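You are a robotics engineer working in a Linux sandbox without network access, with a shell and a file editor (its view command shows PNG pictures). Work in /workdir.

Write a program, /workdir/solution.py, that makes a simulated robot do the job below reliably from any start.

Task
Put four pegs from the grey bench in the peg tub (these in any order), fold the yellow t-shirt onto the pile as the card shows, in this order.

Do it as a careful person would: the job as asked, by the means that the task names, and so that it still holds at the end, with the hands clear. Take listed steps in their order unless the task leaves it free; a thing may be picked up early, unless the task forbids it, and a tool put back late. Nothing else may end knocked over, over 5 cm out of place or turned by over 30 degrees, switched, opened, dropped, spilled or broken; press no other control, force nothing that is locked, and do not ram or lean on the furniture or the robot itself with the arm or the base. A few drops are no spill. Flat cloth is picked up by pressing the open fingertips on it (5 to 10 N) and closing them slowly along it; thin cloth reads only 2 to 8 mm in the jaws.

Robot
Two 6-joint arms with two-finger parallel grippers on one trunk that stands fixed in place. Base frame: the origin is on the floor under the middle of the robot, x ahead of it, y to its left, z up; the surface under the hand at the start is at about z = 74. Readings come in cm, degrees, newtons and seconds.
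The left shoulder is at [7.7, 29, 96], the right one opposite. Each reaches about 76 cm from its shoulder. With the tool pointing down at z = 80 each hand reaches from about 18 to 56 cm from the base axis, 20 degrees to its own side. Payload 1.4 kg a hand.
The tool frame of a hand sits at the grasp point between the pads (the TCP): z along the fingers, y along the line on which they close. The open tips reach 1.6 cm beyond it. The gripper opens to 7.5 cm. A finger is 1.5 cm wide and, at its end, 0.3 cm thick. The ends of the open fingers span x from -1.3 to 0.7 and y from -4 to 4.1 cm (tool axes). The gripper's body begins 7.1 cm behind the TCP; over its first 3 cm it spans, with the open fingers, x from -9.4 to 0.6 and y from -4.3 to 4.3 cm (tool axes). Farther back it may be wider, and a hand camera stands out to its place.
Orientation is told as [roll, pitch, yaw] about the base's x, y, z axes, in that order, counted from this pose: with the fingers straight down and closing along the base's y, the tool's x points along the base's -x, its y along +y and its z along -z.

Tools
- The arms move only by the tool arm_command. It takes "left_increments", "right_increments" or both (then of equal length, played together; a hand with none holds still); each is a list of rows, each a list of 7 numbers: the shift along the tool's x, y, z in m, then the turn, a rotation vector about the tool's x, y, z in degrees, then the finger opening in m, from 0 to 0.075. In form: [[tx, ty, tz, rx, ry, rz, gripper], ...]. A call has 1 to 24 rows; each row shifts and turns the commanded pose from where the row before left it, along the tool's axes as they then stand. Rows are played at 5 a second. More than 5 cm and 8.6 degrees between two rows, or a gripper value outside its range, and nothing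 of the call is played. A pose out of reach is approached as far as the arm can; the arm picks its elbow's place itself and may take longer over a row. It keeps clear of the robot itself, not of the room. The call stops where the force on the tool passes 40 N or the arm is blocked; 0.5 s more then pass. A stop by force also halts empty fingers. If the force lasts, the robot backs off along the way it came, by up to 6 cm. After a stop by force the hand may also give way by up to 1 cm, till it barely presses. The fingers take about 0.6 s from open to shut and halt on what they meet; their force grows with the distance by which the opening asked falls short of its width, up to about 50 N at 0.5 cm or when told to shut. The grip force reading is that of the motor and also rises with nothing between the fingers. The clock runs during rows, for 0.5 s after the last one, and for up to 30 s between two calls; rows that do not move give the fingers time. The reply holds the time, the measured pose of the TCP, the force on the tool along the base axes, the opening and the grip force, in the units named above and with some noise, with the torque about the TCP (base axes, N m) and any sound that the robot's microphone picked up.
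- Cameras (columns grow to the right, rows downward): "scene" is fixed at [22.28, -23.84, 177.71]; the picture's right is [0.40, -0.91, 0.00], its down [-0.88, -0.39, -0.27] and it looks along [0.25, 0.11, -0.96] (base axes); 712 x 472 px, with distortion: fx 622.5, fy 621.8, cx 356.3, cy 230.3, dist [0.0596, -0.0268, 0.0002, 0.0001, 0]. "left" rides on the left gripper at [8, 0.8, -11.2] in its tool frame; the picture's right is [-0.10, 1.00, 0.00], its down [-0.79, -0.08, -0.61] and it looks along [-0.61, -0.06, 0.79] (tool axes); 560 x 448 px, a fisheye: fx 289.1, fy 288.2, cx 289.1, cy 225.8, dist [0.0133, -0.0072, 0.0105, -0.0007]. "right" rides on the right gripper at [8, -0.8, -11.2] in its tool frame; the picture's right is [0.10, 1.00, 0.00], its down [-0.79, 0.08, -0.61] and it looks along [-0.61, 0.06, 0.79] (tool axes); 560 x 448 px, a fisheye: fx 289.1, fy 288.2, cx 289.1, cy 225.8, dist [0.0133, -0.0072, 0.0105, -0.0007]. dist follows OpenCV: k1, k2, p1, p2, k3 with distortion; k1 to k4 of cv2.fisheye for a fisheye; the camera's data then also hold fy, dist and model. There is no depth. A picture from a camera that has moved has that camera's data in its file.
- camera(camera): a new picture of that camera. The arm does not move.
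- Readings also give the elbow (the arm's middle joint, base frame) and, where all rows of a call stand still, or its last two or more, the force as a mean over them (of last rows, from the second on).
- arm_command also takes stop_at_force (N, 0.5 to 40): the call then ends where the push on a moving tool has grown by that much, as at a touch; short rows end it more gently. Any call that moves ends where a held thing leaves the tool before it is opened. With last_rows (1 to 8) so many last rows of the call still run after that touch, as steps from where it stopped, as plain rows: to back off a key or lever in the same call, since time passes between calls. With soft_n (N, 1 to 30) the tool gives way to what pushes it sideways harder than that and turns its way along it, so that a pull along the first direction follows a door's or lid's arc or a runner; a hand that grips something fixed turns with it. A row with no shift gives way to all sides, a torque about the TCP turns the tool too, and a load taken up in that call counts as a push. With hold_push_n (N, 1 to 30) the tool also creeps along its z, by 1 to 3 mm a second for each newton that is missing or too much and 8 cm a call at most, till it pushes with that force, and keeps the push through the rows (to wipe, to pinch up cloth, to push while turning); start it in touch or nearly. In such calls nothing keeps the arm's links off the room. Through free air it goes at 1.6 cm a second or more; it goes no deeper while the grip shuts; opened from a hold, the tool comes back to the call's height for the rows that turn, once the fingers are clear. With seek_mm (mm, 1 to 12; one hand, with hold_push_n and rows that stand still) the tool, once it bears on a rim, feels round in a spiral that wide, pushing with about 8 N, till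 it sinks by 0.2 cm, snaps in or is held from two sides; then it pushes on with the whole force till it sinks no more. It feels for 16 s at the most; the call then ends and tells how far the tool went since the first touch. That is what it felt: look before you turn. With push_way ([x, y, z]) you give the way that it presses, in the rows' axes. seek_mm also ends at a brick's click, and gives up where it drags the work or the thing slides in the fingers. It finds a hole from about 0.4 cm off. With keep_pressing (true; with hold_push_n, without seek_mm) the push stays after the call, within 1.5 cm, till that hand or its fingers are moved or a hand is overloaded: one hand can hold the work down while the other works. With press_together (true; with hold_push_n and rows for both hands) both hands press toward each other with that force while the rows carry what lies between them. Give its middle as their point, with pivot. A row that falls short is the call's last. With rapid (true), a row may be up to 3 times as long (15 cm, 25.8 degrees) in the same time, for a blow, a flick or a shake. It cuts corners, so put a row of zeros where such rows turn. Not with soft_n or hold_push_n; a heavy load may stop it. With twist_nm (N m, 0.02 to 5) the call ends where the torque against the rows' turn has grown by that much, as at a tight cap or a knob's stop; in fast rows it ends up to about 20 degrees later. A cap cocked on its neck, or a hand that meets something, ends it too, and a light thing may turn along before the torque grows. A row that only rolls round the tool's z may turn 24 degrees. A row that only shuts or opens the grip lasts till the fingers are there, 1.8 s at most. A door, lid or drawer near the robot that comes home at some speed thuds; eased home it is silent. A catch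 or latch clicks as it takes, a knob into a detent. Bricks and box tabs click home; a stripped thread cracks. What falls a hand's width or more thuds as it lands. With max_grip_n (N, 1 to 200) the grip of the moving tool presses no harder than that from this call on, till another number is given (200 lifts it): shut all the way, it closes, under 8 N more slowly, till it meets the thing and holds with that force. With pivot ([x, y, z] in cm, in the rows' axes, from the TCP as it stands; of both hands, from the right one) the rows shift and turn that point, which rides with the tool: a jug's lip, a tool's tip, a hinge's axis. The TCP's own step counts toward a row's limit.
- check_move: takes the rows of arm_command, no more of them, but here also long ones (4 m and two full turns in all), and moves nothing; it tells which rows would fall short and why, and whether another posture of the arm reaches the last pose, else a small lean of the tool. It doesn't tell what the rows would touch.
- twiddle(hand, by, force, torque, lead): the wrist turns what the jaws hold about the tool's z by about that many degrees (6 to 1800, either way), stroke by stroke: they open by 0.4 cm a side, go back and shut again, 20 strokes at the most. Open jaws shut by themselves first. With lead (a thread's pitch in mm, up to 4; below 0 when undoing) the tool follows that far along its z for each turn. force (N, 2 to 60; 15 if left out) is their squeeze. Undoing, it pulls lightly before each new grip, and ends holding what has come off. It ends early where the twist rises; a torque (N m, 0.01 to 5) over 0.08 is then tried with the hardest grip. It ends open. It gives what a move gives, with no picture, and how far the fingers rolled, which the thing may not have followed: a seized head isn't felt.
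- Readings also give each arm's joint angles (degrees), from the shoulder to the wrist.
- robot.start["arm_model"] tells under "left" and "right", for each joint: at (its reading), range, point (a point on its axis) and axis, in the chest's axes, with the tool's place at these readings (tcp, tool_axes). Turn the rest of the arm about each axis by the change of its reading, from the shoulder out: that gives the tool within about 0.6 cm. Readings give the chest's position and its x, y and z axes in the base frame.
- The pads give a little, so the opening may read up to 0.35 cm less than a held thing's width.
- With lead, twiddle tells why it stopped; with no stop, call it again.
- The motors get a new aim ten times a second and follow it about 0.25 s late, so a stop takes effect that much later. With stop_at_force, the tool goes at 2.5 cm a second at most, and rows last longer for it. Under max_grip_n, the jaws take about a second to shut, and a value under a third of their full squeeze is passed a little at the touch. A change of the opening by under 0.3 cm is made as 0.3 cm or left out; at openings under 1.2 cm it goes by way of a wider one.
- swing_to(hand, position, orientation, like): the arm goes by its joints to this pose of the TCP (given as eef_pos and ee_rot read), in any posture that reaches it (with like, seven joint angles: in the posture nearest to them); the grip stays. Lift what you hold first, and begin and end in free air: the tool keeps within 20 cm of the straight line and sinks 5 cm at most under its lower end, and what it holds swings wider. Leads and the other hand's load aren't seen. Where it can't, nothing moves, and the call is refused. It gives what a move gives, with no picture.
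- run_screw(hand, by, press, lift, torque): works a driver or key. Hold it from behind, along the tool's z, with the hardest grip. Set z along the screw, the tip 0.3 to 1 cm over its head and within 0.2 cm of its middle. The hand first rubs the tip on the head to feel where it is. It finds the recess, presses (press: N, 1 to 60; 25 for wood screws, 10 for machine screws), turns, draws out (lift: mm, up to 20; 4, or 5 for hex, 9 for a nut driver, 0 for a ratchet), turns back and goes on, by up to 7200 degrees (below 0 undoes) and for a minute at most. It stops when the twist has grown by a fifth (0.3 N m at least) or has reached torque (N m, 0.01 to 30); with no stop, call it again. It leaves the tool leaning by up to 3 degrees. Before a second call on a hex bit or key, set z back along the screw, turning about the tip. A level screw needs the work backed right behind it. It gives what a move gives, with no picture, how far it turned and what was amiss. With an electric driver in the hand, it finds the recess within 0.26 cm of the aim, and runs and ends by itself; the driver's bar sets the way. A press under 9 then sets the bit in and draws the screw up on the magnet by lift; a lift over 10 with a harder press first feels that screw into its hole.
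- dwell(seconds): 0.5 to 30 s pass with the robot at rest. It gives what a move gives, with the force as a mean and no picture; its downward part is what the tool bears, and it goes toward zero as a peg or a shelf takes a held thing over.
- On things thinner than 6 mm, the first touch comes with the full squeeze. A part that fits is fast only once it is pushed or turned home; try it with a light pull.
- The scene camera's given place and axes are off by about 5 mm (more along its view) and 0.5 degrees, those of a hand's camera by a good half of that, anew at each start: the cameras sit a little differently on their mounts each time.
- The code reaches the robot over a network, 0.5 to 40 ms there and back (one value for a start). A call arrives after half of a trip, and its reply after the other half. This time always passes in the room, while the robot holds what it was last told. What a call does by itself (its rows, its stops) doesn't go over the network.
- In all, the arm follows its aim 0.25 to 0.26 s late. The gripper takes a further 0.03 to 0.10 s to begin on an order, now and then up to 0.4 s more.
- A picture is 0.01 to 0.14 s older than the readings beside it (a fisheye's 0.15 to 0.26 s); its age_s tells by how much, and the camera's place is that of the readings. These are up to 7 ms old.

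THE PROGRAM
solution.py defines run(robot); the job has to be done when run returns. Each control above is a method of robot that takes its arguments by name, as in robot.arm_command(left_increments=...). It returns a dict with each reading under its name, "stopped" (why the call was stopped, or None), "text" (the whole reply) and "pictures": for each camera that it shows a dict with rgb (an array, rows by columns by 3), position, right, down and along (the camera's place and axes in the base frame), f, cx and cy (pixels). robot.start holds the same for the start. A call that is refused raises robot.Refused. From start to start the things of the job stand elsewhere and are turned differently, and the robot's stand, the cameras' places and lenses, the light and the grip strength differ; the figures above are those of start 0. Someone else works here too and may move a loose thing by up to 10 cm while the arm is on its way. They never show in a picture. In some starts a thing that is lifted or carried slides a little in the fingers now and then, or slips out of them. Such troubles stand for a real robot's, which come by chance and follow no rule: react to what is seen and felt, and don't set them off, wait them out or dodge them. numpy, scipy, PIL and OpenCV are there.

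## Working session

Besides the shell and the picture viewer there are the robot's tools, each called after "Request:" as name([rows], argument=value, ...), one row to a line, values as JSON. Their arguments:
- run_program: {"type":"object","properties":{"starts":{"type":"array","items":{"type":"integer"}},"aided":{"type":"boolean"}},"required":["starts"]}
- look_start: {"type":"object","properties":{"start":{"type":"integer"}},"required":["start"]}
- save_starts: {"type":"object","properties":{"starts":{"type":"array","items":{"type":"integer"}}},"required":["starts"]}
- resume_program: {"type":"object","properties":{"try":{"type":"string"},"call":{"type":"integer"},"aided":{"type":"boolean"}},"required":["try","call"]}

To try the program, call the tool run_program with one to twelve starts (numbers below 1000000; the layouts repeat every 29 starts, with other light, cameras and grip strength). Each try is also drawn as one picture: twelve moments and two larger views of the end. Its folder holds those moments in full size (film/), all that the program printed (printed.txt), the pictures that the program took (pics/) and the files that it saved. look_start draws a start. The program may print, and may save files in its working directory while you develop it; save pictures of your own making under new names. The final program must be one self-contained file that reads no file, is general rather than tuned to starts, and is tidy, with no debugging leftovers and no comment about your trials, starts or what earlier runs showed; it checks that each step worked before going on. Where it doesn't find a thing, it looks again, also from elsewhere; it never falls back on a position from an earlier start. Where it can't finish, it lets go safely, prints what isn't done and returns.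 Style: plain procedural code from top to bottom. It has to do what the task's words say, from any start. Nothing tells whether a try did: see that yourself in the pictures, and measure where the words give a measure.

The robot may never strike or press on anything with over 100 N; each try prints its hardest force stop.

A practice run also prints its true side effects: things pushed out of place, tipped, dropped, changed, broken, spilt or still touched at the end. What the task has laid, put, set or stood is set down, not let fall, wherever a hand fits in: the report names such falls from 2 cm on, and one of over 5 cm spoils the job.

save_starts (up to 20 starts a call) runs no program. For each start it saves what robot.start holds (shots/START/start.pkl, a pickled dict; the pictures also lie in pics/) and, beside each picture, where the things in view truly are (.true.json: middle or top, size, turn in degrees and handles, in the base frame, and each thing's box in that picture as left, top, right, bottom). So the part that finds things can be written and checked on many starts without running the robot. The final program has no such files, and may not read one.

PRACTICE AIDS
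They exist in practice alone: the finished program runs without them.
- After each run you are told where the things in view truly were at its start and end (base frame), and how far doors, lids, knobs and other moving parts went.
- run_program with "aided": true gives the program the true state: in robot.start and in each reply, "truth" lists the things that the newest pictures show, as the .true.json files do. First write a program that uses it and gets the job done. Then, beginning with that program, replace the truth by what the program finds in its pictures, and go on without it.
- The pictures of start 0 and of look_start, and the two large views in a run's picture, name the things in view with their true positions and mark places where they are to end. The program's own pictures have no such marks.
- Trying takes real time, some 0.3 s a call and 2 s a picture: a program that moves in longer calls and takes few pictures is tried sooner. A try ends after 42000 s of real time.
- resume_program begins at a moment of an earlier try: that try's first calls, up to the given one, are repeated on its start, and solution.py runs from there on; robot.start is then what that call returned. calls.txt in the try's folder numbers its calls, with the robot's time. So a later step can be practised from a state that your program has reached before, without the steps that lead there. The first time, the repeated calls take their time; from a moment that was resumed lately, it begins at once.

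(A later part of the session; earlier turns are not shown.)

```bash
cd /workdir && sed -n 1,300p src/e_cloth.py
```

```text
# ---------------------------------------------------------------- handling cloth

def see_shirt(z=BENCH + 0.4):
    """Look till the whole shirt has been seen; keep its top view and give its colours."""
    views, targets = [], [GRID[state["shirt"]].mean(0)]
    ground = (depth(state["bench"]) > -1.5) | (depth(closed(state["bench"], 15)) > 0) & (state["card"] < 5)
    for attempt in range(5):
        stands = ((110, 0, 0), (102, 0, 0), (102, 50, 0), (102, -50, 0))
        views += itertools.islice(views_of(nearest_hand(targets[-1]), targets[-1], stands), 1)
        found = []
        if views:
            colours, quality = mosaic(views, z)
            found = patches(closed(coloured(colours, "yellow") & ground & (quality > 0), 0.4), 60)
        if not found:
            views += sweep("left", (5, -40)) + sweep("right", (-50, -5, 40))
            continue
        unseen = [GRID[patch].mean(0) for patch in patches(rim_of(found[0], 0, 1.5) & ground & (quality < 0.22), 0.5)]
        unseen = [place for place in unseen if norm(place - targets).min() > 4]
        if not unseen:
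            break
        targets.append(unseen[0])
    if not found:
        raise Trouble("the shirt is not on the bench")
    printed = (depth(found[0]) > -4) & ground & (colours[..., 2] - colours[..., 0] > 0.3) & (state["obstacles"] > 2)
    state["shirt"] = opened(ndimage.binary_fill_holes(found[0] | closed(printed | found[0], 0.6)), 0.4)
    state["shirt"] = patches(state["shirt"], 0)[0]
    keep(colours)  #dev
    return colours


def corners_of(mask):
    """The convex corners of a mask: their places, the headings that lead into them, and their angles."""
    edge = ndimage.gaussian_filter1d(outline(mask), 1.5, axis=0, mode="wrap")
    before, after = (np.roll(edge, shift, 0) - edge for shift in (10, -10))
    angle = abs(wrap(heading(before) - heading(after)))
    angle[~mask[cell(edge + (before + after) / 2)]] = 180
    sharp = (angle == ndimage.minimum_filter1d(angle, 25, mode="wrap")) & (angle < 140)
    return edge[sharp], heading(before + after)[sharp], angle[sharp]


def pinch_options(hand, spot, yaw, fussy, period):
    """Costs and postures (over and on the cloth) of the pinches with level fingertips at a spot, the cheapest first.

    They close across about this yaw; with a period of 360 it also matters which finger is on which side.
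    """
    turn, lean = choices(np.arange(-180, 180, 10), np.arange(-45, 53, 3))
    axes = tool(yaw + turn, lean)
    tcp = at(spot - 1.6 * axes[:, :2, 2], BENCH + tip_drop(axes, PINCH))
    ways = np.stack([solve(hand, tcp + height * UP, axes) for height in (3.5, -PRESS)], 1)
    cost = 0.05 * abs(ways[:, 1, 5]) + 0.5 * abs(lean) + 0.5 * np.clip(35 - ways[:, 0, 2], 0, None)
    cost += fussy * abs(wrap(turn, period))
    able = np.flatnonzero((headroom(hand, ways).min(1) > -0.5) & (fussy * abs(wrap(turn, period)) < 46))
    order = able[np.argsort(cost[able])]
    return cost[order], ways[order]


def level_yaw(hand, joints):
    return heading(pose_of(hand, joints)[1][:, 1]) - 90


def plan_pinches(spots, yaws, fussy=0.3, period=180):
    """Postures of the best pinches for these hands at their spots; None if there are none."""
    options = {hand: pinch_options(hand, spots[hand], yaws[hand], fussy, period) for hand in spots}
    if not all(len(costs) for costs, _ in options.values()):
        return None
    if len(spots) == 1:
        return {hand: ways[0] for hand, (_, ways) in options.items()}
    costs = options["left"][0][:, None] + options["right"][0]
    order = np.argsort(costs, None)[:12000]
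    for some in np.array_split(order, len(order) // 600 + 1):
        ways = {hand: options[hand][1][k] for hand, k in zip(HANDS, np.unravel_index(some, costs.shape))}
        apart = gap(ways).min(1) > 3
        if apart.any():
            return {hand: ways[hand][apart.argmax()] for hand in HANDS}


def shifted(hand, joints, shift):
    """These postures with the TCP shifted, where the arm can do that."""
    tcp, axes = pose_of(hand, joints)
    moved = tilted(hand, tcp + shift, axes)
    return np.where(np.isnan(moved), joints, moved)


def seen_shift(hand, spot, z):
    """How far this hand sees the shirt's outline round a spot off from where the top view has it."""
    colours, quality = top_view(snapshot(hand), z)
    near = (norm(GRID - spot) < 9) & (depth(quality > 0.1) > 0.5)
    edge = GRID[near & (abs(depth(closed(coloured(colours, "yellow"), 0.4))) < 0.2)]
    shifts = np.stack(choices(*[np.arange(-2, 2.1, CELL)] * 2), 1)
    misfit = abs(depth(state["shirt"])[cell(edge - shifts[:, None])]).clip(0, 1.5).sum(1)
    return shifts[(misfit / max(len(edge), 30) + 0.08 * norm(shifts)).argmin()]


def approach(plans, opening, z=BENCH + 0.5):
    """Bring the hands over their pinches and let each check its place by its own camera; give the shifts found."""
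    high = {hand: shifted(hand, plans[hand][0], 6 * UP) for hand in plans}
    if len(plans) == 2 and gap(high) < 2.5:
        high = {hand: plans[hand][0] for hand in plans}
    travel(high, opening=0)
    shifts = {hand: at(seen_shift(hand, pose_of(hand, plans[hand][1])[0][:2], z), 0) for hand in plans}
    log("shifts", *shifts.values())  #dev
    for hand in plans:
        plans[hand] = shifted(hand, plans[hand], shifts[hand])
    move({hand: [plans[hand][0]] for hand in plans}, opening=opening, rest=1)
    return shifts


def press(goals, deep, harder=dict.fromkeys(HANDS, 0)):
    """Go down to these postures, and trim them till the fingertips bear on the cloth as hard as they should.

    An arm is the stiffer the nearer it works to its base, and so is told to go less deep there.
    """
    far = {hand: norm(pose_of(hand, goals[hand])[0][:2] - BASE[hand][:2]) for hand in goals}
    wanted = {hand: (deep + harder[hand]) * np.clip((far[hand] / 46) ** 2, 0.55, 1) for hand in goals}
    off = {hand: deep - wanted[hand] for hand in goals}
    for _ in range(4):
        goals = {hand: shifted(hand, goals[hand], UP * np.clip(off[hand], -0.7, 0.7)) for hand in goals}
        try:
            move({hand: [goals[hand]] for hand in goals}, step=2, rest=1)
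        except Trouble:
            wanted = {hand: 0.7 * wanted[hand] for hand in goals}
            off = dict.fromkeys(goals, 0.6)
            continue
        off = {hand: lag(hand)[2] - wanted[hand] for hand in goals}
        log("press", *[np.r_[lag(hand), wanted[hand], state["reply"][hand + "_wrist_force"][2]] for hand in goals])  #dev
        if max(map(abs, off.values())) < 0.35:
            return


def pinch(plans, opening=PINCH):
    """Press the open fingertips on the cloth and close them, harder and again where they come up empty."""
    empty = list(plans)
    for attempt in range(3):
        harder = {hand: 0.3 * attempt + 0.08 * min(state["misses"][hand], 3) for hand in empty}
        press({hand: plans[hand][1] for hand in empty}, PRESS, harder)
        grip(empty, 0)
        log("shut", *[round(width(hand), 2) for hand in plans])  #dev
        empty = [hand for hand in plans if width(hand) < 0.11]
        if not empty:
            return
        state["misses"].update({hand: state["misses"][hand] + 1 for hand in empty})
        move({hand: [plans[hand][0]] for hand in empty}, opening=opening + 0.7 * (attempt + 1))
    raise Trouble("the cloth could not be pinched")


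def release(hands, opening=PINCH):
    grip(hands, opening, rest=1)
    rise(hands, 6)


def yaw_of(hand):
    """The yaw of a hand, as postures takes it."""
    joints = aim_joints(hand)
    tcp, axes = pose_of(hand, joints)
    facing = bearing(hand, tcp)
    tilt = np.degrees(np.arctan2(axes[:2, 2] @ unit(facing), -axes[2, 2]))
    return heading(axes[:, 1] @ tool(facing, tilt) @ DOWN) + facing - 90


def carry(paths, yaws, step=4.6, rest=0):
    """Take the hands along these lists of points, in step, turning them evenly to these yaws."""
    ways = {}
    for hand, path in paths.items():
        facing = bearing(hand, path)
        first = wrap(yaw_of(hand) - bearing(hand, aim_point(hand)))
        rolls = np.linspace(first, np.clip(wrap(yaws[hand] - facing[-1]), -105, 105), len(path) + 1)[1:]
        ways[hand] = postures(hand, path, facing + rolls)
        for share, margin in ((1, -0.7), (0.5, -0.7), (0, -0.7), (0, -2)):
            others = postures(hand, path, facing + rolls * share, margin)
            ways[hand] = np.where(np.isnan(ways[hand]), others, ways[hand])
    both = {hand: ways.get(hand, aim_joints(hand)) for hand in HANDS}
    if gap(both).min() < -1:
        log("carry", gap(both), *[np.c_[paths[h], ways[h]] for h in paths])  #dev
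        raise Trouble("the hands cannot take the cloth that way")
    move(ways, step=step, rest=rest)
    if not all(map(holds, paths)):
        raise Trouble("the cloth slipped")


def strain(hand, points):
    """How hard it is for a hand to work at these places on the bench: zero where it is easy."""
    far = norm(points - BASE[hand][:2])
    near_robot = np.clip(25 - points[..., 0], 0, None) * (abs(points[..., 1]) < 60)
    return 0.1 * np.clip(far - 56, 0, None) ** 2 + 3 * np.clip(far - 67, 0, None) + 0.3 * near_robot ** 2


def sampled(headings, count=6000):
    """Places on the bench, spread evenly, each with one of these headings."""
    draw = np.random.default_rng(0)
    places = GRID[(state["free_of_tub"] > 1) & (norm(GRID) < 85)]
    return places[draw.integers(len(places), size=count)], draw.choice(headings, count)


def lay_path(end, trail, run, height):
    """Points from this high and this far toward the trailing heading down to the end of a lay."""
    shares = np.linspace(1, 0, 7)
    return at(end[:, None] + (run[:, None] * shares)[..., None] * unit(trail)[:, None],
              BENCH + 2.3 + height[:, None] * shares)


def best_lay(paths, cost):
    """Of the lays with these paths for the hands, the index of the cheapest that the arms can follow."""
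    order = np.argsort(cost)
    for some in np.array_split(order[:1200], 8):
        ways = {hand: postures(hand, paths[hand][some], bearing(hand, paths[hand][some])) for hand in paths}
        able = np.all([~np.isnan(way).any((1, 2)) for way in ways.values()], 0)
        if len(ways) == 2:
            able &= gap(ways).min(1) > 2
        if able.any():
            return some[able.argmax()]
    raise Trouble("there is no room to lay the shirt out")


def hold_points(middles, trail, span):
    """Where the left and the right hand are, this far apart across the trailing heading, round these middles."""
    across = at(unit(90 + wrap(trail, 180)), 0)[..., None, :] * span / 2
    return {"left": middles + across, "right": middles - across}


def lift_to(points, yaws):
    """Lift the cloth, upward first and then over, till the hands are at these points."""
    shares = np.linspace(0, 1, 7)[1:, None] ** vec(1.6, 1.6, 0.9)
    carry({hand: aim_point(hand) + (points[hand] - aim_point(hand)) * shares for hand in points}, yaws)


def stretch():
    """Draw the hands apart till the cloth between them is taut; give the span that it has."""
    for _ in range(16):
        across = aim_point("left") - aim_point("right")
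        way = across / norm(across)
        held_back = (lag("right") - lag("left")) @ way
        log("span", norm(across), held_back)  #dev
        if held_back > 1.7 or norm(across) > 56:
            break
        carry({hand: (aim_point(hand) + way * side)[None] for hand, side in zip(HANDS, (1.5, -1.5))},
              {hand: yaw_of(hand) for hand in HANDS}, rest=1)
    return norm(across) - held_back - 0.5


def plan_strip(hand, way):
    """A path for one hand that draws what hangs from it into a strip trailing about this way, both ends in reach."""
    end, trail = sampled(ALL_ROUND, 30000)
    off = abs(wrap(trail - way))
    run = np.resize(vec(68, 60, 52), len(end))
    paths = lay_path(end, trail, run, np.full(len(end), 51))
    room = state["free"][cell(placed(np.stack(choices(np.linspace(0, 48, 7), (-5, 5)), 1), end, trail))]
    cost = short_of(room, 5).sum(1) - 0.05 * np.minimum(room.min(1), 12) + 0.03 * off + 0.15 * short_of(-off, -40)
    cost += short_of(state["free"][cell(paths[:, 0])], 4) - 0.1 * run
    tips = end, end + 48 * unit(trail)
    cost += np.min([strain("left", left) + strain("right", right) for left, right in (tips, tips[::-1])], 0)
    cost += strain(hand, end) + 99 * (norm(paths[:, 0, :2] - BASE[hand][:2]) > 66)
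    best = best_lay({hand: paths}, cost)
    log("strip", hand, end[best], trail[best], run[best], cost[best])  #dev
    return paths[best]


def lay_strip(hand, path):
    lift_to({hand: path[0]}, {hand: bearing(hand, path[0])})
    carry({hand: path[1:]}, {hand: bearing(hand, path[-1])})
    release([hand])
    state.update(shirt=norm(GRID - path[4, :2]) < 5, held=path[-1:, :2], way=path[0, 1] - path[-1, 1])


def let_go():
    """Free the hands: lay down what hangs from them, open them and lift them clear."""
    for _ in range(4):
        hanging = sorted((hand for hand in HANDS if holds(hand) and aim_point(hand)[2] > BENCH + 4), key=width)[-1:]
        try:
            for hand in HANDS:
                if hand not in hanging:
                    release([hand], min(max(width(hand) + 1, 2.5), 7.5))
            for hand in hanging:
                park(OTHER[hand])
                lay_strip(hand, plan_strip(hand, 90 if hand == "left" else -90))
            return
        except Trouble as trouble:
            log("trouble letting go", trouble)  #dev
            continue


# ---------------------------------------------------------------- spreading the shirt

def plan_spread():
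    """Where to spread the shirt for folding: the middle of its hem and the heading of its collar."""
    hem, collar = sampled(np.arange(150, 231, 2.5), 60000)

    def points(*marks):
        return placed(vec(*marks, *(vec(*marks) * (1, -1))), hem, collar)

    body = points((0, 2), (0, 7), (0, 11), (0, 15.5), (14, 15.5))
    sleeves, neck = points((26, 18), (34, 19)), points((LENGTH, 6))
    cost = 3 * short_of(state["free_of_tub"][cell(np.concatenate([body, sleeves], 1))], 2).sum(1)
    cost += 0.4 * short_of(state["free_of_tub"][cell(neck)], 2).sum(1) + 0.25 * abs(collar - 180)
    for_tub = state["free_of_tub"][cell(placed(vec((-6, -25), (0, -27), (10, -28)), hem, collar))].max(1)
    cost += 2 * short_of(for_tub, TUB_RADIUS + 2)
    cost += 0.5 * short_of(state["obstacles"][cell(points((26, 22), (34, 24)))], 4).sum(1)
    cost += 2 * short_of(sleeves[:, 1::2, 0], 22).sum(1) + 0.3 * short_of(neck[..., 0], 21).sum(1)
    cost += 1.5 * short_of(points((31, 0))[:, 0, 1], -5)
    for hand, corner in zip(HANDS[::-1], np.swapaxes(points((1.4, 6)), 0, 1)):
        far = norm(corner - BASE[hand][:2])
```

```bash
cd /workdir && sed -n 301,570p src/e_cloth.py
```

```text
        cost += 0.015 * short_of(-far, -56) ** 2 + 0.5 * short_of(-far, -63.5) + 6 * short_of(-far, -66.5)
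    best = cost.argmin()
    log("spread at", hem[best], collar[best], cost[best])  #dev
    return hem[best], collar[best]


def work_area(hem, collar):
    """The cells that a shirt spread here covers, and those between it and the pile."""
    shirt = placed(vec((0, -16), (0, 16), (26, -18), (34, -25), (LENGTH, -20), (LENGTH, 30)), hem, collar)
    return covered(np.vstack([shirt, placed(vec((14, 0), (-14, 0)), state["pile"][:2], state["pile"][2])]))


def brink_from(place, way):
    """How far the bench goes on from this place toward this heading."""
    steps = np.arange(15, 70, 0.5)
    return steps[state["bench"][cell(place + steps[:, None] * unit(way))].argmin()]


def plan_hem_lay():
    """Middles between the hands that lay the hanging shirt in its place, over the bench's edge if there is room."""
    hem, collar = state["spread"]
    brink = brink_from(hem, collar)
    if (hem + brink * unit(collar))[0] > PLATE[0] + 7:
        along, height = vec((brink + 4, 49), (brink + 4, 33), (brink + 3, 17), (brink - 3, 12), (brink * 0.65, 8),
                            (brink * 0.35, 5), (2.7, 2.3)).T
    else:
        run = min((hem[0] - PLATE[0] - 2) / -unit(collar)[0], LENGTH + 5)
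        along, height = np.vstack([(run, 49), np.linspace((run, min(run + 1, 44)), (2, 2.3), 7)]).T
    return at(hem + along[:, None] * unit(collar), BENCH + height), collar


def plan_lay(span):
    """Middles between the hands that lay out what hangs between them toward the robot; and where it trails."""
    end, trail = sampled(np.arange(-60, 61, 5.0), 15000)
    run = np.resize(vec(39, 36, 33), len(end))
    middles = lay_path(end, trail, run, run)
    sheet = np.stack(choices(np.linspace(0, 32, 5), np.linspace(-1, 1, 5)), 1)
    sheet[:, 1] *= np.interp(sheet[:, 0], (0, 32), (span / 2 + 2, 17))
    cost = short_of(state["free"][cell(placed(sheet, end, trail))], 3.5).sum(1) + 0.02 * abs(trail) - 0.3 * run
    cost += short_of(state["free"][cell(placed(vec((0, -12), (0, 0), (0, 12)), middles[:, 0, :2], trail))], 1).sum(1)
    for along, width_there in ((0, span), (30, 26)):
        for hand, points in hold_points(at(end + along * unit(trail), 0)[:, None], trail, width_there).items():
            cost += strain(hand, points[:, 0, :2])
    paths = hold_points(middles, trail, span)
    cost += sum(2 * short_of(-norm(paths[hand][:, 0, :2] - BASE[hand][:2]), -64) for hand in HANDS)
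    best = best_lay(paths, cost)
    log("lay two", span, end[best], trail[best], run[best], cost[best])  #dev
    return middles[best], trail[best]


def smooth_out(yaw):
    """Set both pinches down and open them outward, so that the fingertips draw the pleats flat."""
    spots = {hand: aim_point(hand)[:2] + 1.6 * pose_of(hand, aim_joints(hand))[1][:2, 2] for hand in HANDS}
    landings = plan_pinches(spots, dict.fromkeys(HANDS, yaw), fussy=2, period=360)
    if landings:
        move({hand: [shifted(hand, landings[hand][1], 0.2 * UP)] for hand in HANDS}, step=2, rest=1)
        apart = at(2.2 * unit(heading(spots["left"] - spots["right"])), 0)
        move({hand: [shifted(hand, aim_joints(hand), side * apart)] for hand, side in zip(HANDS, (1, -1))},
             step=0.8, opening=PINCH, rest=1)


def lay_by_two(plans, likely_hem):
    """Hang the shirt from two pinches, draw it taut and lay it out: in its place for folding if they hold the hem.

    Gives the kind of lay that it was.
    """
    span = norm(pose_of("left", plans["left"][1])[0] - pose_of("right", plans["right"][1])[0])
    middles, trail = plan_hem_lay() if likely_hem else plan_lay(max(span, 40))
    approach(plans, PINCH)
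    pinch(plans)
    hang = hold_points(middles, trail, max(span - 4, 20))
    lift_to({hand: hang[hand][0] for hand in HANDS}, dict.fromkeys(HANDS, wrap(trail, 180)))
    span = stretch()
    by_hem = BREADTH - 8 < span < BREADTH + (4.5 if likely_hem else -1)
    log("taut", span, by_hem)  #dev
    middles, trail = plan_hem_lay() if by_hem else plan_lay(span)
    paths, yaws = hold_points(middles, trail, span), dict.fromkeys(HANDS, wrap(trail, 180))
    lift_to({hand: paths[hand][0] for hand in HANDS}, yaws)
    carry({hand: paths[hand][1:] for hand in HANDS}, yaws, step=3.2 if by_hem else 4.6)
    if by_hem:
        smooth_out(wrap(trail, 180))
    release(HANDS)
    state["shirt"] = norm(GRID - middles[-1, :2] - 18 * unit(trail)) < 5
    state["held"] = np.array([paths[hand][-1, :2] for hand in HANDS])
    return "hem" if by_hem else "pair"


def lay_by_one(spots, yaws, ways):
    """Lay the shirt as a strip from the first of these spots that can be pinched, if possible by a single layer."""
    tried = 0
    for spot, yaw, way in zip(spots, yaws, ways):
        options = {hand: pinch_options(hand, spot, yaw, 0.2, 180) for hand in HANDS}
        hand = min(HANDS, key=lambda hand: options[hand][0].min(initial=np.inf))
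        if not len(options[hand][0]):
            continue
        plans, path = {hand: options[hand][1][0]}, plan_strip(hand, way)
        park(OTHER[hand])
        approach(plans, PINCH)
        pinch(plans)
        tried += 1
        if width(hand) < 0.65 or tried == 2:
            lay_strip(hand, path)
            return
        release([hand])
    raise Trouble("no corner of the shirt could be pinched")


def find_hem():
    """The middle of the hem, the heading from it toward the collar, and its length, if the hem lies open."""
    places, _, _ = corners_of(state["shirt"])
    inside = depth(state["shirt"])
    best = 1, None
    for first, second in itertools.permutations(places, 2):
        span, middle, collar = norm(second - first), (first + second) / 2, heading(second - first) + 90
        if BREADTH - 6 < span < BREADTH + 3:
            edge = np.stack(choices(0, np.linspace(-0.5, 0.5, 13) * span), 1)
            sides = [np.stack(choices(np.arange(2, 15, 2), side * span / 2), 1) for side in (-1, 1)]
            edge, *sides = (abs(inside[cell(placed(line, middle, collar))]) for line in (edge, *sides))
            filled = inside[cell(middle + 9 * unit(collar))] > 6
            score = 4 - edge.max() - min(side.mean() for side in sides) - 0.4 * max(side.mean() for side in sides)
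            if filled and score > best[0]:
                best = score, (middle, collar, span)
    log("hem", best[0])  #dev
    return best[1]


def shows_print(colours, hem, collar):
    """Whether the print shows on the chest of a shirt with the middle of its hem here."""
    along, across = ((GRID - hem) @ unit(collar + turn) for turn in (0, 90))
    chest = (along > 15) & (along < 26) & (abs(across) < 8) & (depth(state["shirt"]) > 1.5)
    return (chest & (colours[..., 2] > colours[..., 0])).sum() * CELL ** 2 > 5


def lies_flat(hem, collar):
    """Whether the shirt covers its whole shape, as far as that is on the bench, with both sleeves out."""
    half = np.vstack([np.stack(choices(np.arange(6, 35, 2), np.arange(0, 15, 2)), 1),
                      [[2, 0], [2, 6], [2, 13], [32, 16.3], [38.5, 0], [39, 6]]])
    shape = np.vstack([half, half * (1, -1)])
    where = cell(placed(shape, hem, collar))
    along, across = ((GRID[state["shirt"]] - hem) @ unit(collar + turn) for turn in (0, 90))
    stray = (along < -3) | (along < 20) & (abs(across) > 17.5) | (along > LENGTH + 3)
    log("flat", shape[~state["shirt"][where] & state["bench"][where]][:6], stray.sum())  #dev
    return (state["shirt"][where] | ~state["bench"][where] | (GRID_X[where] < PLATE[0] + 5)).all() and stray.sum() * CELL ** 2 < 2


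def plan_pair(spots, yaws, fussy=0.3, period=180):
    """Pinches for the left and the right hand at these spots; None if the hands would have to cross or cannot."""
    if abs(wrap(heading(spots[0] - spots[1]) - 90)) < 65:
        return plan_pinches(dict(zip(HANDS, spots)), dict(zip(HANDS, yaws)), fussy, period)


def pair_at(corners, pairs):
    """Pinches at the first of these pairs of corners that the hands can take; None if there is none."""
    places, inward, _ = corners
    for pair in pairs[:6]:
        order = sorted(pair, key=lambda k: -places[k, 1])
        plans = plan_pair(places[order] + 2.3 * unit(inward[order]), inward[order])
        if plans:
            log("pair", places[order])  #dev
            return plans


def pairs_to_take(places, least):
    """Pairs of these corners, the best first: those that may be the hem's, and those that open the shirt further.

    The hem is a straight edge that trailed in the last lay. The ends of a strip must be this far apart.
    """
    held, inside, hems, others = state["held"], depth(state["shirt"]), {}, {}
    trailing = abs((places - held[0]) @ unit(heading(held[-1] - held[0]) + 90))
    for new, old in itertools.permutations(range(len(places)), 2):
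        span, off = norm(places[new] - places[old]), norm(held - places[old]).min()
        edge = inside[cell(np.linspace(places[new], places[old], 15))]
        if len(held) == 1 and span > least:
            others[new, old] = span
        elif len(held) == 2 and trailing[new] > 12 and off < 8 and span > 20:
            others[new, old] = trailing[new] - 0.3 * off + 0.3 * span
        elif len(held) == 2 and trailing[new] > trailing[old] > 13 and 22.5 < span < 34 and abs(edge - 1.8).max() < 2.4:
            hems[new, old] = trailing[new] + trailing[old]
    return [sorted(pairs, key=pairs.get, reverse=True) for pairs in (hems, others)]


def lay_by_a_corner(lays):
    """Lay the shirt from the corner that trailed last time, or else from a sharp and near one.

    Strips go to and fro, so that each end keeps to its own side.
    """
    places, inward, angles = corners_of(state["shirt"])
    cost = angles + norm(places) + 5 * np.minimum(strain("left", places), strain("right", places))
    if len(state["held"]):
        cost -= 5 * norm(places[:, None] - state["held"]).min(1)
    elif len(lays) > 1:
        cost += 40 * np.random.default_rng(len(lays)).random(len(cost))
    order = np.argsort(cost)
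    way = 90 if lays[-1] in ("strip", "turn") and state["way"] < 0 else -90
    lay_by_one(places[order] + 2.3 * unit(inward[order]), inward[order], itertools.repeat(way))
    return "strip"


def lay_open_shirt(hem, collar, face_up):
    """Lay an open shirt anew, each hand taking a corner of the side that is its own once the shirt lies face down.

    Where the hands would have to cross for that, one corner is first taken to its own side, and the rest trails.
    """
    sides = vec(1, -1) if face_up else vec(-1, 1)
    inner = GRID[depth(state["shirt"]) > 1.6]
    corners = [inner[(inner @ unit(collar + 135 * side)).argmax()] for side in sides]
    sleeves = [hem + station * unit(collar) + (outer - 2) * unit(collar + 90 * side)
               for side in sides for outer, station in [widest(hem, collar, side, np.arange(22, 38.0))]]
    spots, yaws = np.array(corners + sleeves), collar - np.r_[45 * sides, 90 * sides]
    for pair in ([2, 3], [0, 3], [2, 1]):
        plans = plan_pair(spots[pair], yaws[pair])
        if plans:
            log("known pair", pair, spots[pair])  #dev
            return lay_by_two(plans, False)
    lay_by_one(spots, yaws, (-90, 90, -90, 90))
    return "turn"


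def lay_anew(colours, lays):
    """Lay the shirt in the way that suits how it lies after these kinds of lay; give the kind of this one."""
    area = state["shirt"].sum() * CELL ** 2
    if lays[-1] == "hem" and area > 950:
        return lay_open_shirt(*state["spread"], shows_print(colours, *state["spread"]))
    found = find_hem() if lays[-1] in ("hem", "pair") else None
    if found:
        hem, collar, span = found
        face_up = shows_print(colours, hem, collar)
        spots = placed(vec((1, 1.9 - span / 2), (1, span / 2 - 1.9)), hem, collar)
        plans = None if face_up else plan_pair(spots, [collar - 180] * 2, 1, 360)
        log("face up", face_up, collar, bool(plans))  #dev
        if plans:
            return lay_by_two(plans, True)
        if face_up or area > 950:
            return lay_open_shirt(hem, collar, face_up)
    if len(state["held"]):
        corners = corners_of(state["shirt"])
        sure = lays[-1] == "turn" or lays[-3:] == ["strip"] * 3
        hems, others = pairs_to_take(corners[0], 34 if sure else 40 if lays[-2:] == ["strip"] * 2 else 44)
        plans = pair_at(corners, hems) if lays[-1] == "pair" and lays[-2] in ("pair", "hem") else None
        if plans:
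            return lay_by_two(plans, True)
        plans = pair_at(corners, others) if lays[-4:] != ["pair"] * 4 and (area > 400 or sure) else None
        if plans:
            return lay_by_two(plans, False)
    return lay_by_a_corner(lays)


def spread_shirt():
    """Open the shirt, corner by corner, till it lies flat and face down; give the middle of its hem and its heading."""
    state["held"], lays = np.zeros((0, 2)), ["none"]
    for _ in range(40):
        try:
            colours = see_shirt()
            if lays[-1] == "hem":
                hem, collar = middle_line(*state["spread"], {1: BREADTH / 2, -1: BREADTH / 2})
                if lies_flat(hem, collar) and not shows_print(colours, hem, collar):
                    return hem, collar
            lays.append(lay_anew(colours, lays))
        except Trouble as trouble:
            log("trouble", trouble)  #dev
            state["held"] = np.zeros((0, 2))
            lays.append("none")
            let_go()
            if lays[-6:] == ["none"] * 6:
                raise
    raise Trouble("the shirt could not be spread")
```

```bash
cd /workdir && cat src/d_pegs.py; cat dev/hooks.py dev/f1.py dev/r5.py dev/off.py
```

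```text
# ---------------------------------------------------------------- the pegs and their tub

def drop_ways(hand, held, axes, yaw, count, shift=(0, 1.1), solver=tilted):
    """Postures over the tub and in it that lay the peg level, for grips with the TCP this far from under the peg."""
    facing = bearing(hand, state["tub"])
    spot = at(placed(vec(shift) * (1, (-1) ** count), state["tub"], facing)[0], BENCH + (1.7 if count else 0.8))
    spin = turned(UP * (facing - yaw)[..., None])
    tcp = spot + (spin @ held[..., None])[..., 0]
    return np.stack([solver(hand, tcp + height * UP, spin @ axes) for height in (5, 0)], -2)


def grip_places(pegs):
    """The three best places for the pads on the first of these pegs, clear of the others, and their costs."""
    (peg, angle), *others = pegs
    shift, aside = choices((0, 1.3, -1.3, 2.4, -2.4), (0, 0.7, -0.7))
    pads = placed(np.stack([shift, aside], 1), peg, angle)
    cost = 6 * abs(shift) + 15 * abs(aside)
    tips = placed(np.stack(choices((-0.7, 0.7), (-2, 2)), 1), pads, angle)
    for other in others:
        spine = placed(np.stack(choices(np.linspace(-3.2, 3.2, 9), 0), 1), *other)
        cost += 40 * short_of(norm(tips[:, :, None] - spine).min((1, 2)), 1.6)
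    best = np.argsort(cost)[:3]
    return pads[best], cost[best]


def plan_peg(hand, pegs, count):
    """The cost of the best grip on the first peg, postures over and at it, the opening, and the grip for drop_ways."""
    peg, angle = pegs[0]
    flip, twist, lean, side, which = choices((0, 180), (0, 15, -15, 30, -30, 45, -45), np.arange(-48, 49, 4),
                                             (0, 10, -10, 20, -20), range(3))
    pads, cost = (values[which.astype(int)] for values in grip_places(pegs))
    yaw = angle + flip + twist
    axes = turned(at(unit(yaw), 0) * side[:, None]) @ tool(yaw, lean)
    opening = PEG_OPENING + 0.05 * abs(twist)
    tcp = at(pads - axes[:, :2, 2], BENCH + 0.3 + tip_drop(axes, opening))
    held = tcp - at(peg + ((pads - peg) @ unit(angle + 90))[:, None] * unit(angle + 90), BENCH)
    ways = np.concatenate([np.stack([solve(hand, tcp + height * UP, axes) for height in (4, 0)], 1),
                           drop_ways(hand, held, axes, yaw, count, solver=solve)], 1)
    on_cloth = np.max([depth(state["shirt"])[cell(pads + way * unit(yaw + 90))] for way in (-2, 2)], 0)
    cost += 0.6 * abs(twist) + 0.3 * abs(lean) + 1.2 * abs(side) + 10 * np.clip(on_cloth + 1, 0, 2)
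    cost += 15 * short_of(headroom(hand, ways).min(1), 0.5) + 0.5 * short_of(ways[..., 2], 45).max(1)
    best = np.nan_to_num(cost, nan=np.inf).argmin()
    return np.nan_to_num(cost[best], nan=np.inf), ways[best, :2], opening[best], (held[best], axes[best], yaw[best])


def pegs_near(place):
    """A finder for the peg that lies at a place, followed by the others in view."""
    def find(view):
        pegs = sorted(find_pegs(view) + find_pegs(view, pairs=True), key=lambda peg: norm(peg[0] - place))
        return pegs if pegs and norm(pegs[0][0] - place) < 3 else None
    return find


def stow_peg(peg, count):
    """Take the peg that was seen here and lay it in the tub, which holds so many already."""
    hand = min(HANDS, key=lambda hand: plan_peg(hand, [peg], count)[0] - 20 * (hand == state.get("peg_hand")))
    state["peg_hand"] = hand
    pegs = seek(hand, pegs_near(peg[0]), peg[0], "a peg")
    cost, (over, down), opening, held = plan_peg(hand, pegs, count)
    log("peg", hand, *pegs[0], cost, [t["centre"] for t in true("peg") if norm(t["centre"][:2] - peg[0]) < 3])  #dev
    if cost > 190:
        raise Trouble("a peg is out of reach")
    travel({hand: over}, opening=opening)
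    move({hand: [down]}, step=2, rest=1)
    grip([hand], 0)
    if width(hand) < 1.0:
        grip([hand], opening)
        press({hand: shifted(hand, down, -1.1 * UP)}, 0.9)
        down = shifted(hand, aim_joints(hand), UP)
        move({hand: [down]})
        grip([hand], 0)
    log("took", width(hand), lag(hand))  #dev
    if not 1.0 < width(hand) < 3.6:
        raise Trouble("a peg was missed")
    move({hand: [over]})
    try:
        state["tub"] = seek(hand, find_tub, state["tub"], "the tub")
        log("tub", state["tub"], width(hand), [t["centre"] for t in true("peg tub")])  #dev
        map_things()
        above, inside = drop_ways(hand, *held, count)
        if width(hand) < 1.0 or np.isnan([above, inside]).any():
            raise Trouble("a peg could not be brought to the tub")
        travel({hand: above})
    except Trouble:
        if width(hand) > 1.0:
            travel({hand: over})
            move({hand: [down]}, step=2)
        raise
    for shift in ((0, -1.1), (-1.2, 0), (1.2, 0), (0, 2.2), None):
        move({hand: [inside]}, step=2, rest=2)
        log("drop", lag(hand))  #dev
        if lag(hand)[2] < 1.2 or shift is None:
            break
        ways = drop_ways(hand, *held, count, shift)
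        if not np.isnan(ways).any():
            move({hand: [above]}, {hand: ways[:1]})
            above, inside = ways
    grip([hand], width(hand) + 0.9, rest=1)
    move({hand: [above]}, step=3)


def loose_pegs(views, pairs):
    """The pegs that these pictures show on the bench, those seen most often first."""
    seen = [peg for view in views for peg in find_pegs(view, pairs) if state["free_of_tub"][cell(peg[0])] > -1]
    pegs = []
    while seen:
        groups = [[other for other in seen if norm(other[0] - peg[0]) < 2] for peg in seen]
        best = max(range(len(seen)), key=lambda k: len(groups[k]))
        if len(groups[best]) > 1:
            pegs.append(seen[best])
        seen = [peg for peg in seen if norm(peg[0] - seen[best][0]) >= 2]
    return pegs


def stow_pegs(views):
    """Put the pegs in the tub, and look again till none is left on the bench."""
    count = 0
    for again in range(6):
        pegs = loose_pegs(views, pairs=False)
        if count < PEGS and not pegs:
            pegs = loose_pegs(views, pairs=True)
        log("pegs", count, *[peg[0] for peg in pegs])  #dev
        if count >= PEGS and not pegs:
            return
        count = min(count, max(PEGS - len(pegs), 0))
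        for peg in pegs:
            try:
                stow_peg(peg, count)
                count += 1
            except Trouble as trouble:
                log("trouble", trouble)  #dev
                let_go()
        tub = state["tub"]
        views = sweep("left", (25, -10, -45)) + sweep("right", (50, 15, -20) if again % 2 else (35, 0))
        views += views_of(nearest_hand(tub), tub, ((100, 0, 0), (100, 60, 0)))
    raise Trouble("not all four pegs are in the tub")


def plan_slide(hand, goal):
    """Postures that hold the tub by its rim on its way to this place: on the bench, just off it, and over it."""
    round_by, flip, side, lean = choices(np.arange(0, 360, 15), (90, -90), (0, 10, 20), np.arange(-48, 49, 6))
    axes = turned(at(unit(round_by + 90), 0) * side[:, None]) @ tool(round_by + flip, lean)
    rim = at((TUB_RADIUS - 0.3) * unit(round_by), BENCH + TUB_HEIGHT - 1.2) - 0.5 * axes[..., 2]
    tcp = at(np.linspace(state["tub"], goal, 5), 0) + rim[:, None]
    ways = np.stack([solve(hand, tcp + height * UP, axes[:, None]) for height in (0, 0.7, 5)], 1)
    able = ~np.isnan(ways).any((1, 2, 3))
    cost = (0.5 * abs(lean) + abs(side - 6) + np.clip(40 - ways[..., 2], 0, None).max((1, 2)))[able]
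    cost[headroom(hand, ways[able]).min((1, 2)) < 0.3] = np.inf
    return ways[able][cost.argmin()] if np.isfinite(cost).any() else None


def slide_tub(goals, costs):
    """Take the tub by its rim to the cheapest of these places that it can go to."""
    room = np.minimum(state["free_of_tub"], -depth(state["shirt"]))[cell(np.linspace(state["tub"], goals, 12, axis=1))]
    clear = room.min(1) > min(room[0, 0], TUB_RADIUS + 1) - 1
    options = [(costs[k] + 0.1 * far, hand, goals[k]) for k in np.flatnonzero(clear) for hand in HANDS
               for far in [max(norm(place - BASE[hand][:2]) for place in (goals[k], state["tub"]))] if far < 71]
    for _, hand, goal in sorted(options, key=lambda option: option[0])[:40]:
        if plan_slide(hand, goal) is not None:
            state["tub"] = seek(hand, find_tub, state["tub"], "the tub")
            ways = plan_slide(hand, goal)
            if ways is not None:
                break
    else:
        raise Trouble("the tub has no free way")
    down, carried, over = ways
    travel({hand: over[0]}, opening=3.2)
    move({hand: down[:1]}, step=2, rest=1)
    grip([hand], 0, rest=2, max_grip_n=20)
    log("rim", hand, width(hand), state["tub"], goal, down[0])  #dev
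    try:
        move({hand: carried[:1]}, {hand: carried[1:]}, {hand: [(down[-1] + carried[-1]) / 2]}, step=2.5, rest=1)
    finally:
        grip([hand], 2, rest=1, max_grip_n=200)
        state["tub"] = state["tub"] + (aim_point(hand) - pose_of(hand, down[0])[0])[:2]
        rise([hand], 6)
        map_things()
        state["tub"] = seek(hand, find_tub, state["tub"], "the tub")
        map_things()


def clear_tub_from(area):
    """Set the tub aside, away from the pile, if it stands near this area."""
    away = -depth(area)
    far = np.min([norm(GRID - BASE[hand][:2]) for hand in HANDS], 0)
    cost = 0.1 * norm(GRID - state["home"]) - 0.15 * norm(GRID - state["pile"][:2]) - np.minimum(away, 20)
    cost += 0.6 * short_of(-far, -60) + 2 * short_of(-far, -67) + short_of(far, 28) + 1.5 * short_of(away, TUB_RADIUS + 6)
    goals = GRID[::4, ::4][state["free_of_tub"][::4, ::4] > TUB_RADIUS + 1.5]
    for _ in range(2):
        better = goals[cost[cell(goals)] < cost[cell(state["tub"])] - 3]
        if away[cell(state["tub"])] > TUB_RADIUS + 7 or not len(better):
            return
        try:
            slide_tub(better, cost[cell(better)])
        except Trouble as trouble:
            log("trouble", trouble)  #dev
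            return


def put_tub_back():
    goals = np.vstack([state["home"], GRID[::8, ::8][state["free_of_tub"][::8, ::8] > TUB_RADIUS + 1]])
    for attempt in range(5):
        state["tub"] = seek(nearest_hand(state["tub"]), find_tub, state["tub"], "the tub")
        off = norm(state["tub"] - state["home"])
        if off < 2.5 + 0.5 * attempt:
            return
        better = goals[norm(goals - state["home"]) < off - 1]
        slide_tub(better, norm(better - state["home"]))
    raise Trouble("the tub is not back in its place")


import time, pickle, zlib, traceback
T0 = time.time()
CALLS = [0]
LIMIT = 7200


def log(*a):
    with open('log.txt', 'a') as f:
        print(f"{CALLS[0]}:{state['reply'].get('time', 0):.0f}/{time.time()-T0:.0f}", *[str(np.round(x, 1).tolist()).replace(', ', ',') if isinstance(x, (np.ndarray, np.floating, float)) else x for x in a], file=f)


def true(name):
    return [t for t in state.get('truth') or state['reply'].get('truth') or [] if t['name'] == name]


def keep(colours):
    state['kept'] = n = state.get('kept', 0) + 1
    t = (true('yellow t-shirt') or [{}])[0]
    log('seen', n, 'area', int(state['shirt'].sum() * CELL ** 2), t.get('lies_open'), t.get('top_z'))
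    with open(f'top{n:02d}.pkl', 'wb') as f:
        f.write(zlib.compress(pickle.dumps((np.clip(np.exp(colours) * 130, 0, 255).astype(np.uint8), state['shirt'], t, CALLS[0]))))


def checkpoint(name):
    log('checkpoint', name)
    with open(f'ck_{name}.pkl', 'wb') as f:
        f.write(zlib.compress(pickle.dumps({k: (v.astype(np.float16) if k == 'card' else v) for k, v in state.items() if k not in ('robot', 'reply', 'views', 'heights', 'free', 'free_of_tub', 'obstacles')})))


class Counted:
    def __init__(s, robot): s.r = robot; s.start = robot.start; s.Refused = robot.Refused
    def __getattr__(s, name):
        def call(**k):
            CALLS[0] += 1
            if time.time() - T0 > LIMIT: raise TimeoutError
            return getattr(s.r, name)(**k)
        return call


def tell(tag):
    log(tag, *[(n[7:11], np.round(t['centre'], 1).tolist(), t.get('yaw'), t.get('top_z'), t.get('corners')) for n in ('folded green t-shirt', 'folded blue t-shirt', 'yellow t-shirt') for t in true(n)])

def run(robot):
    robot = Counted(robot); wake(robot)
    for hand in HANDS:
        park(hand)
    for hand, s in (("left", 1), ("right", -1)):
      for b, kind in ((60, 0), (60, 1), (10, 0), (10, 1), (10, 2), (10, 3)):
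        b *= s
        J = lambda e: (np.r_[b, 57, e, 57, 90, 0], np.r_[b, 80 - e / 2, e, 73 - e / 2, 90, 0], np.r_[b, 20, e, 80, 90, 0], np.r_[b, 57, e, 30, 90, 0])[kind]
        move({hand: [np.r_[b, 30, 70, 60, 90, 0]]})
        out = []
        for e in (45, 35, 31, 28, 25, 21):
            try:
                move({hand: [J(e)]}, step=1.5, rest=3)
                r = state['reply']
                out.append(f"{e}:{r[hand + '_joint angles'][3]}:{norm(vec(*r[hand + '_wrist_force'])):.0f}")
            except Trouble as t:
                r = state['reply']
                out.append(f"{e}:STOP{r[hand + '_joint angles']} {r['text'][-200:]!r}" if 0 else f"{e}:STOP{r[hand + '_joint angles'][3]}")
                anchor(hand)
                break
        log(hand, b, kind, *out)
        move({hand: [np.r_[b, 30, 70, 60, 90, 0]]})
      move({hand: [parked(hand)]})
from r4 import *
np.set_printoptions(precision=1,suppress=True,linewidth=200)
class Done(Exception): pass
OUT=[]
def nop(*a,**k): pass
for n in ('park','travel','move','press','rise','tell'): setattr(off,n,nop)
off.lag=lambda h:np.zeros(3)
rl=off.log
def lg(*a):
    global last
    if a[0]=='dragged': last=state['pile']+np.r_[a[3]*.9,0,0,0]; last[2]+=np.clip(wrap(G[1]-last[2]),-16,16); OUT.append('D'+a[1][0])
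    if a[0]=='pushed':
        OUT.append(f'P{a[1][0]}{a[3]:.0f}:{norm(a[4][:2]):.0f}')
        n=unit(a[3]-a[4][2]/2); s=a[4][:2]; a[4][:2]=(s@n)*n+(s-(s@n)*n)*R.uniform(0.45,1)+R.normal(0,.5,2); a[4][2]+=R.normal(0,.3*norm(s))
    if a[0]=='dock': G[:]=a[1],a[2]; OUT.append(f'dock{a[1].round()}{a[2]}')
R=np.random.default_rng(1); G=[0,0]; off.log=lg
off.seek=lambda *a:last
def ss():
    state['shirt']=covered(placed(rect(22,18),state['pile'][:2],state['pile'][2])); return state['pile'].copy()
off.see_stack=ss
for k in map(int,sys.argv[1:]):
    t=time.time(); OUT[:]=[k]
    try:
        hem,collar=prep(k); m,tr=plan_hem_lay(); P=hold_points(m,tr,26)
        OUT+=[hem.round(),state['tub'].round(),'lay',gap({h:postures(h,P[h],0*P[h][:,0]+wrap(tr,180),-.7) for h in HANDS}).min().round(),'home',state['pile'][:3].round()]
        draw=np.clip(max(24.5-(hem+38.4*unit(collar))[0], LENGTH-4-brink_from(hem,collar)),0,9)
        fold=hem+(20-draw)*unit(collar); state['shirt']=covered(placed(rect(22,19)+(11,0),fold,collar))
        f=f'/workdir/tmp/dock{k}.pkl'
        if not os.path.exists(f): fetch_pile(fold,collar); pickle.dump(state['pile'],open(f,'wb'))
        OUT+=["|"]
        for rep in range(int(os.environ.get("R",6))):
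            state['pile']=pickle.load(open(f,'rb')); ss(); n=len(OUT)
            try: push_pile_home(np.zeros(5)); OUT[n:]=[len(OUT)-n,(state['pile']-state['pile_home'])[:3].round().astype(int)]
            except Trouble: OUT+=['FAIL',(state['pile']-state['pile_home'])[:3].round()]
    except Trouble as e: OUT+=[e,state['pile'][:3].round()]
    print(*OUT,round(time.time()-t),flush=True)
"""offline access to src/*"""
import sys,glob,pickle,time,types; sys.path.insert(0,'/workdir/dev')
import util
for f in sorted(glob.glob('/workdir/src/*.py')): exec(compile(open(f).read(),f,'exec'))
QUIET=[0]
def log(*a):
    if not QUIET[0]: print(*[np.round(x, 1).tolist() if isinstance(x, (np.ndarray, np.floating, float)) else x for x in a])
def boot(st): wake(types.SimpleNamespace(start=pickle.load(open(f'/workdir/shots/{st%29}/start.pkl','rb'))))
def views10(st):
    import an10
    boot(st); V,pegs=an10.load(st); out=[]
    for h,tag,cam,rj,aj,oj in V:
        if tag=='quick': continue
        place,frame=state['mount'][h]; axes=frame_of(cam)@frame.T
        out.append(dict(cam,hand=h,tag=tag,motors=solve(h,cam['position']-axes@place,axes,limited=False),hidden=SHUT_FINGERS,other=oj))
    return out,pegs
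def show(colours): return np.clip(np.exp(colours)*130,0,255).astype(np.uint8)
def px(xy):
    r,c=cell(np.asarray(xy,float)[...,:2]); return np.stack([c,r],-1).astype(np.int32)
def save(ims,n,name='s',scale=1):
    im=util.grid(ims,n)
    if scale!=1: im=cv2.resize(im,None,fx=scale,fy=scale,interpolation=cv2.INTER_AREA)
    cv2.imwrite(f'/workdir/tmp/{name}.png',im[...,::-1])
import zlib,os,re
def load_run(run,st):
    """views of a run with pictures, state offsets set from log"""
    d=f'/workdir/runs/{run}_start{st}'; boot(st)
    V=pickle.load(open(d+'/views.pkl','rb')); F=sorted((f for f in glob.glob(d+'/pics/*.png') if not os.path.basename(f).startswith('000')),key=lambda f:int(os.path.basename(f).split('_')[0]))
    assert len(V)==len(F),(len(V),len(F))
    import json
    for h in HANDS:
        p=json.load(open(d+f'/pics/000_{h}.json')); p={k:np.array(v) if isinstance(v,list) else v for k,v in p.items()}
    F=[f for v,f in zip(V,F) if v]; V=[v for v in V if v]
    for v,f in zip(V,F): v['rgb']=cv2.imread(f)[...,::-1].copy(); v['call']=int(os.path.basename(f).split('_')[0])-1
    m=re.search(r'(\d+):.*calibrated \d+ \S+ (\[.*?\]) (\[.*?\])',open(d+'/log.txt').read())
    if m:
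        x=np.array(eval(m[2])).reshape(2,9)
        for h,e in zip(HANDS,x): state['offsets'][h],state['skew'][h]=e[:6],e[6:]
        state['pile_top']=eval(m[3])[2]; state['cal_call']=int(m[1])
    for h in HANDS:
        S=[v for v in V[:14] if v['hand']==h]
        if S: learn_tint(S)
    return V
def load_ck(run,st,name='known'):
    boot(st); saved=pickle.loads(zlib.decompress(open(f'/workdir/runs/{run}_start{st}/ck_{name}.pkl','rb').read()))
    state.update({k: v for k, v in saved.items() if k not in ('aim', 'opening', 'kept', 'truth')}); state['card']=state['card'].astype(float); map_things()
```

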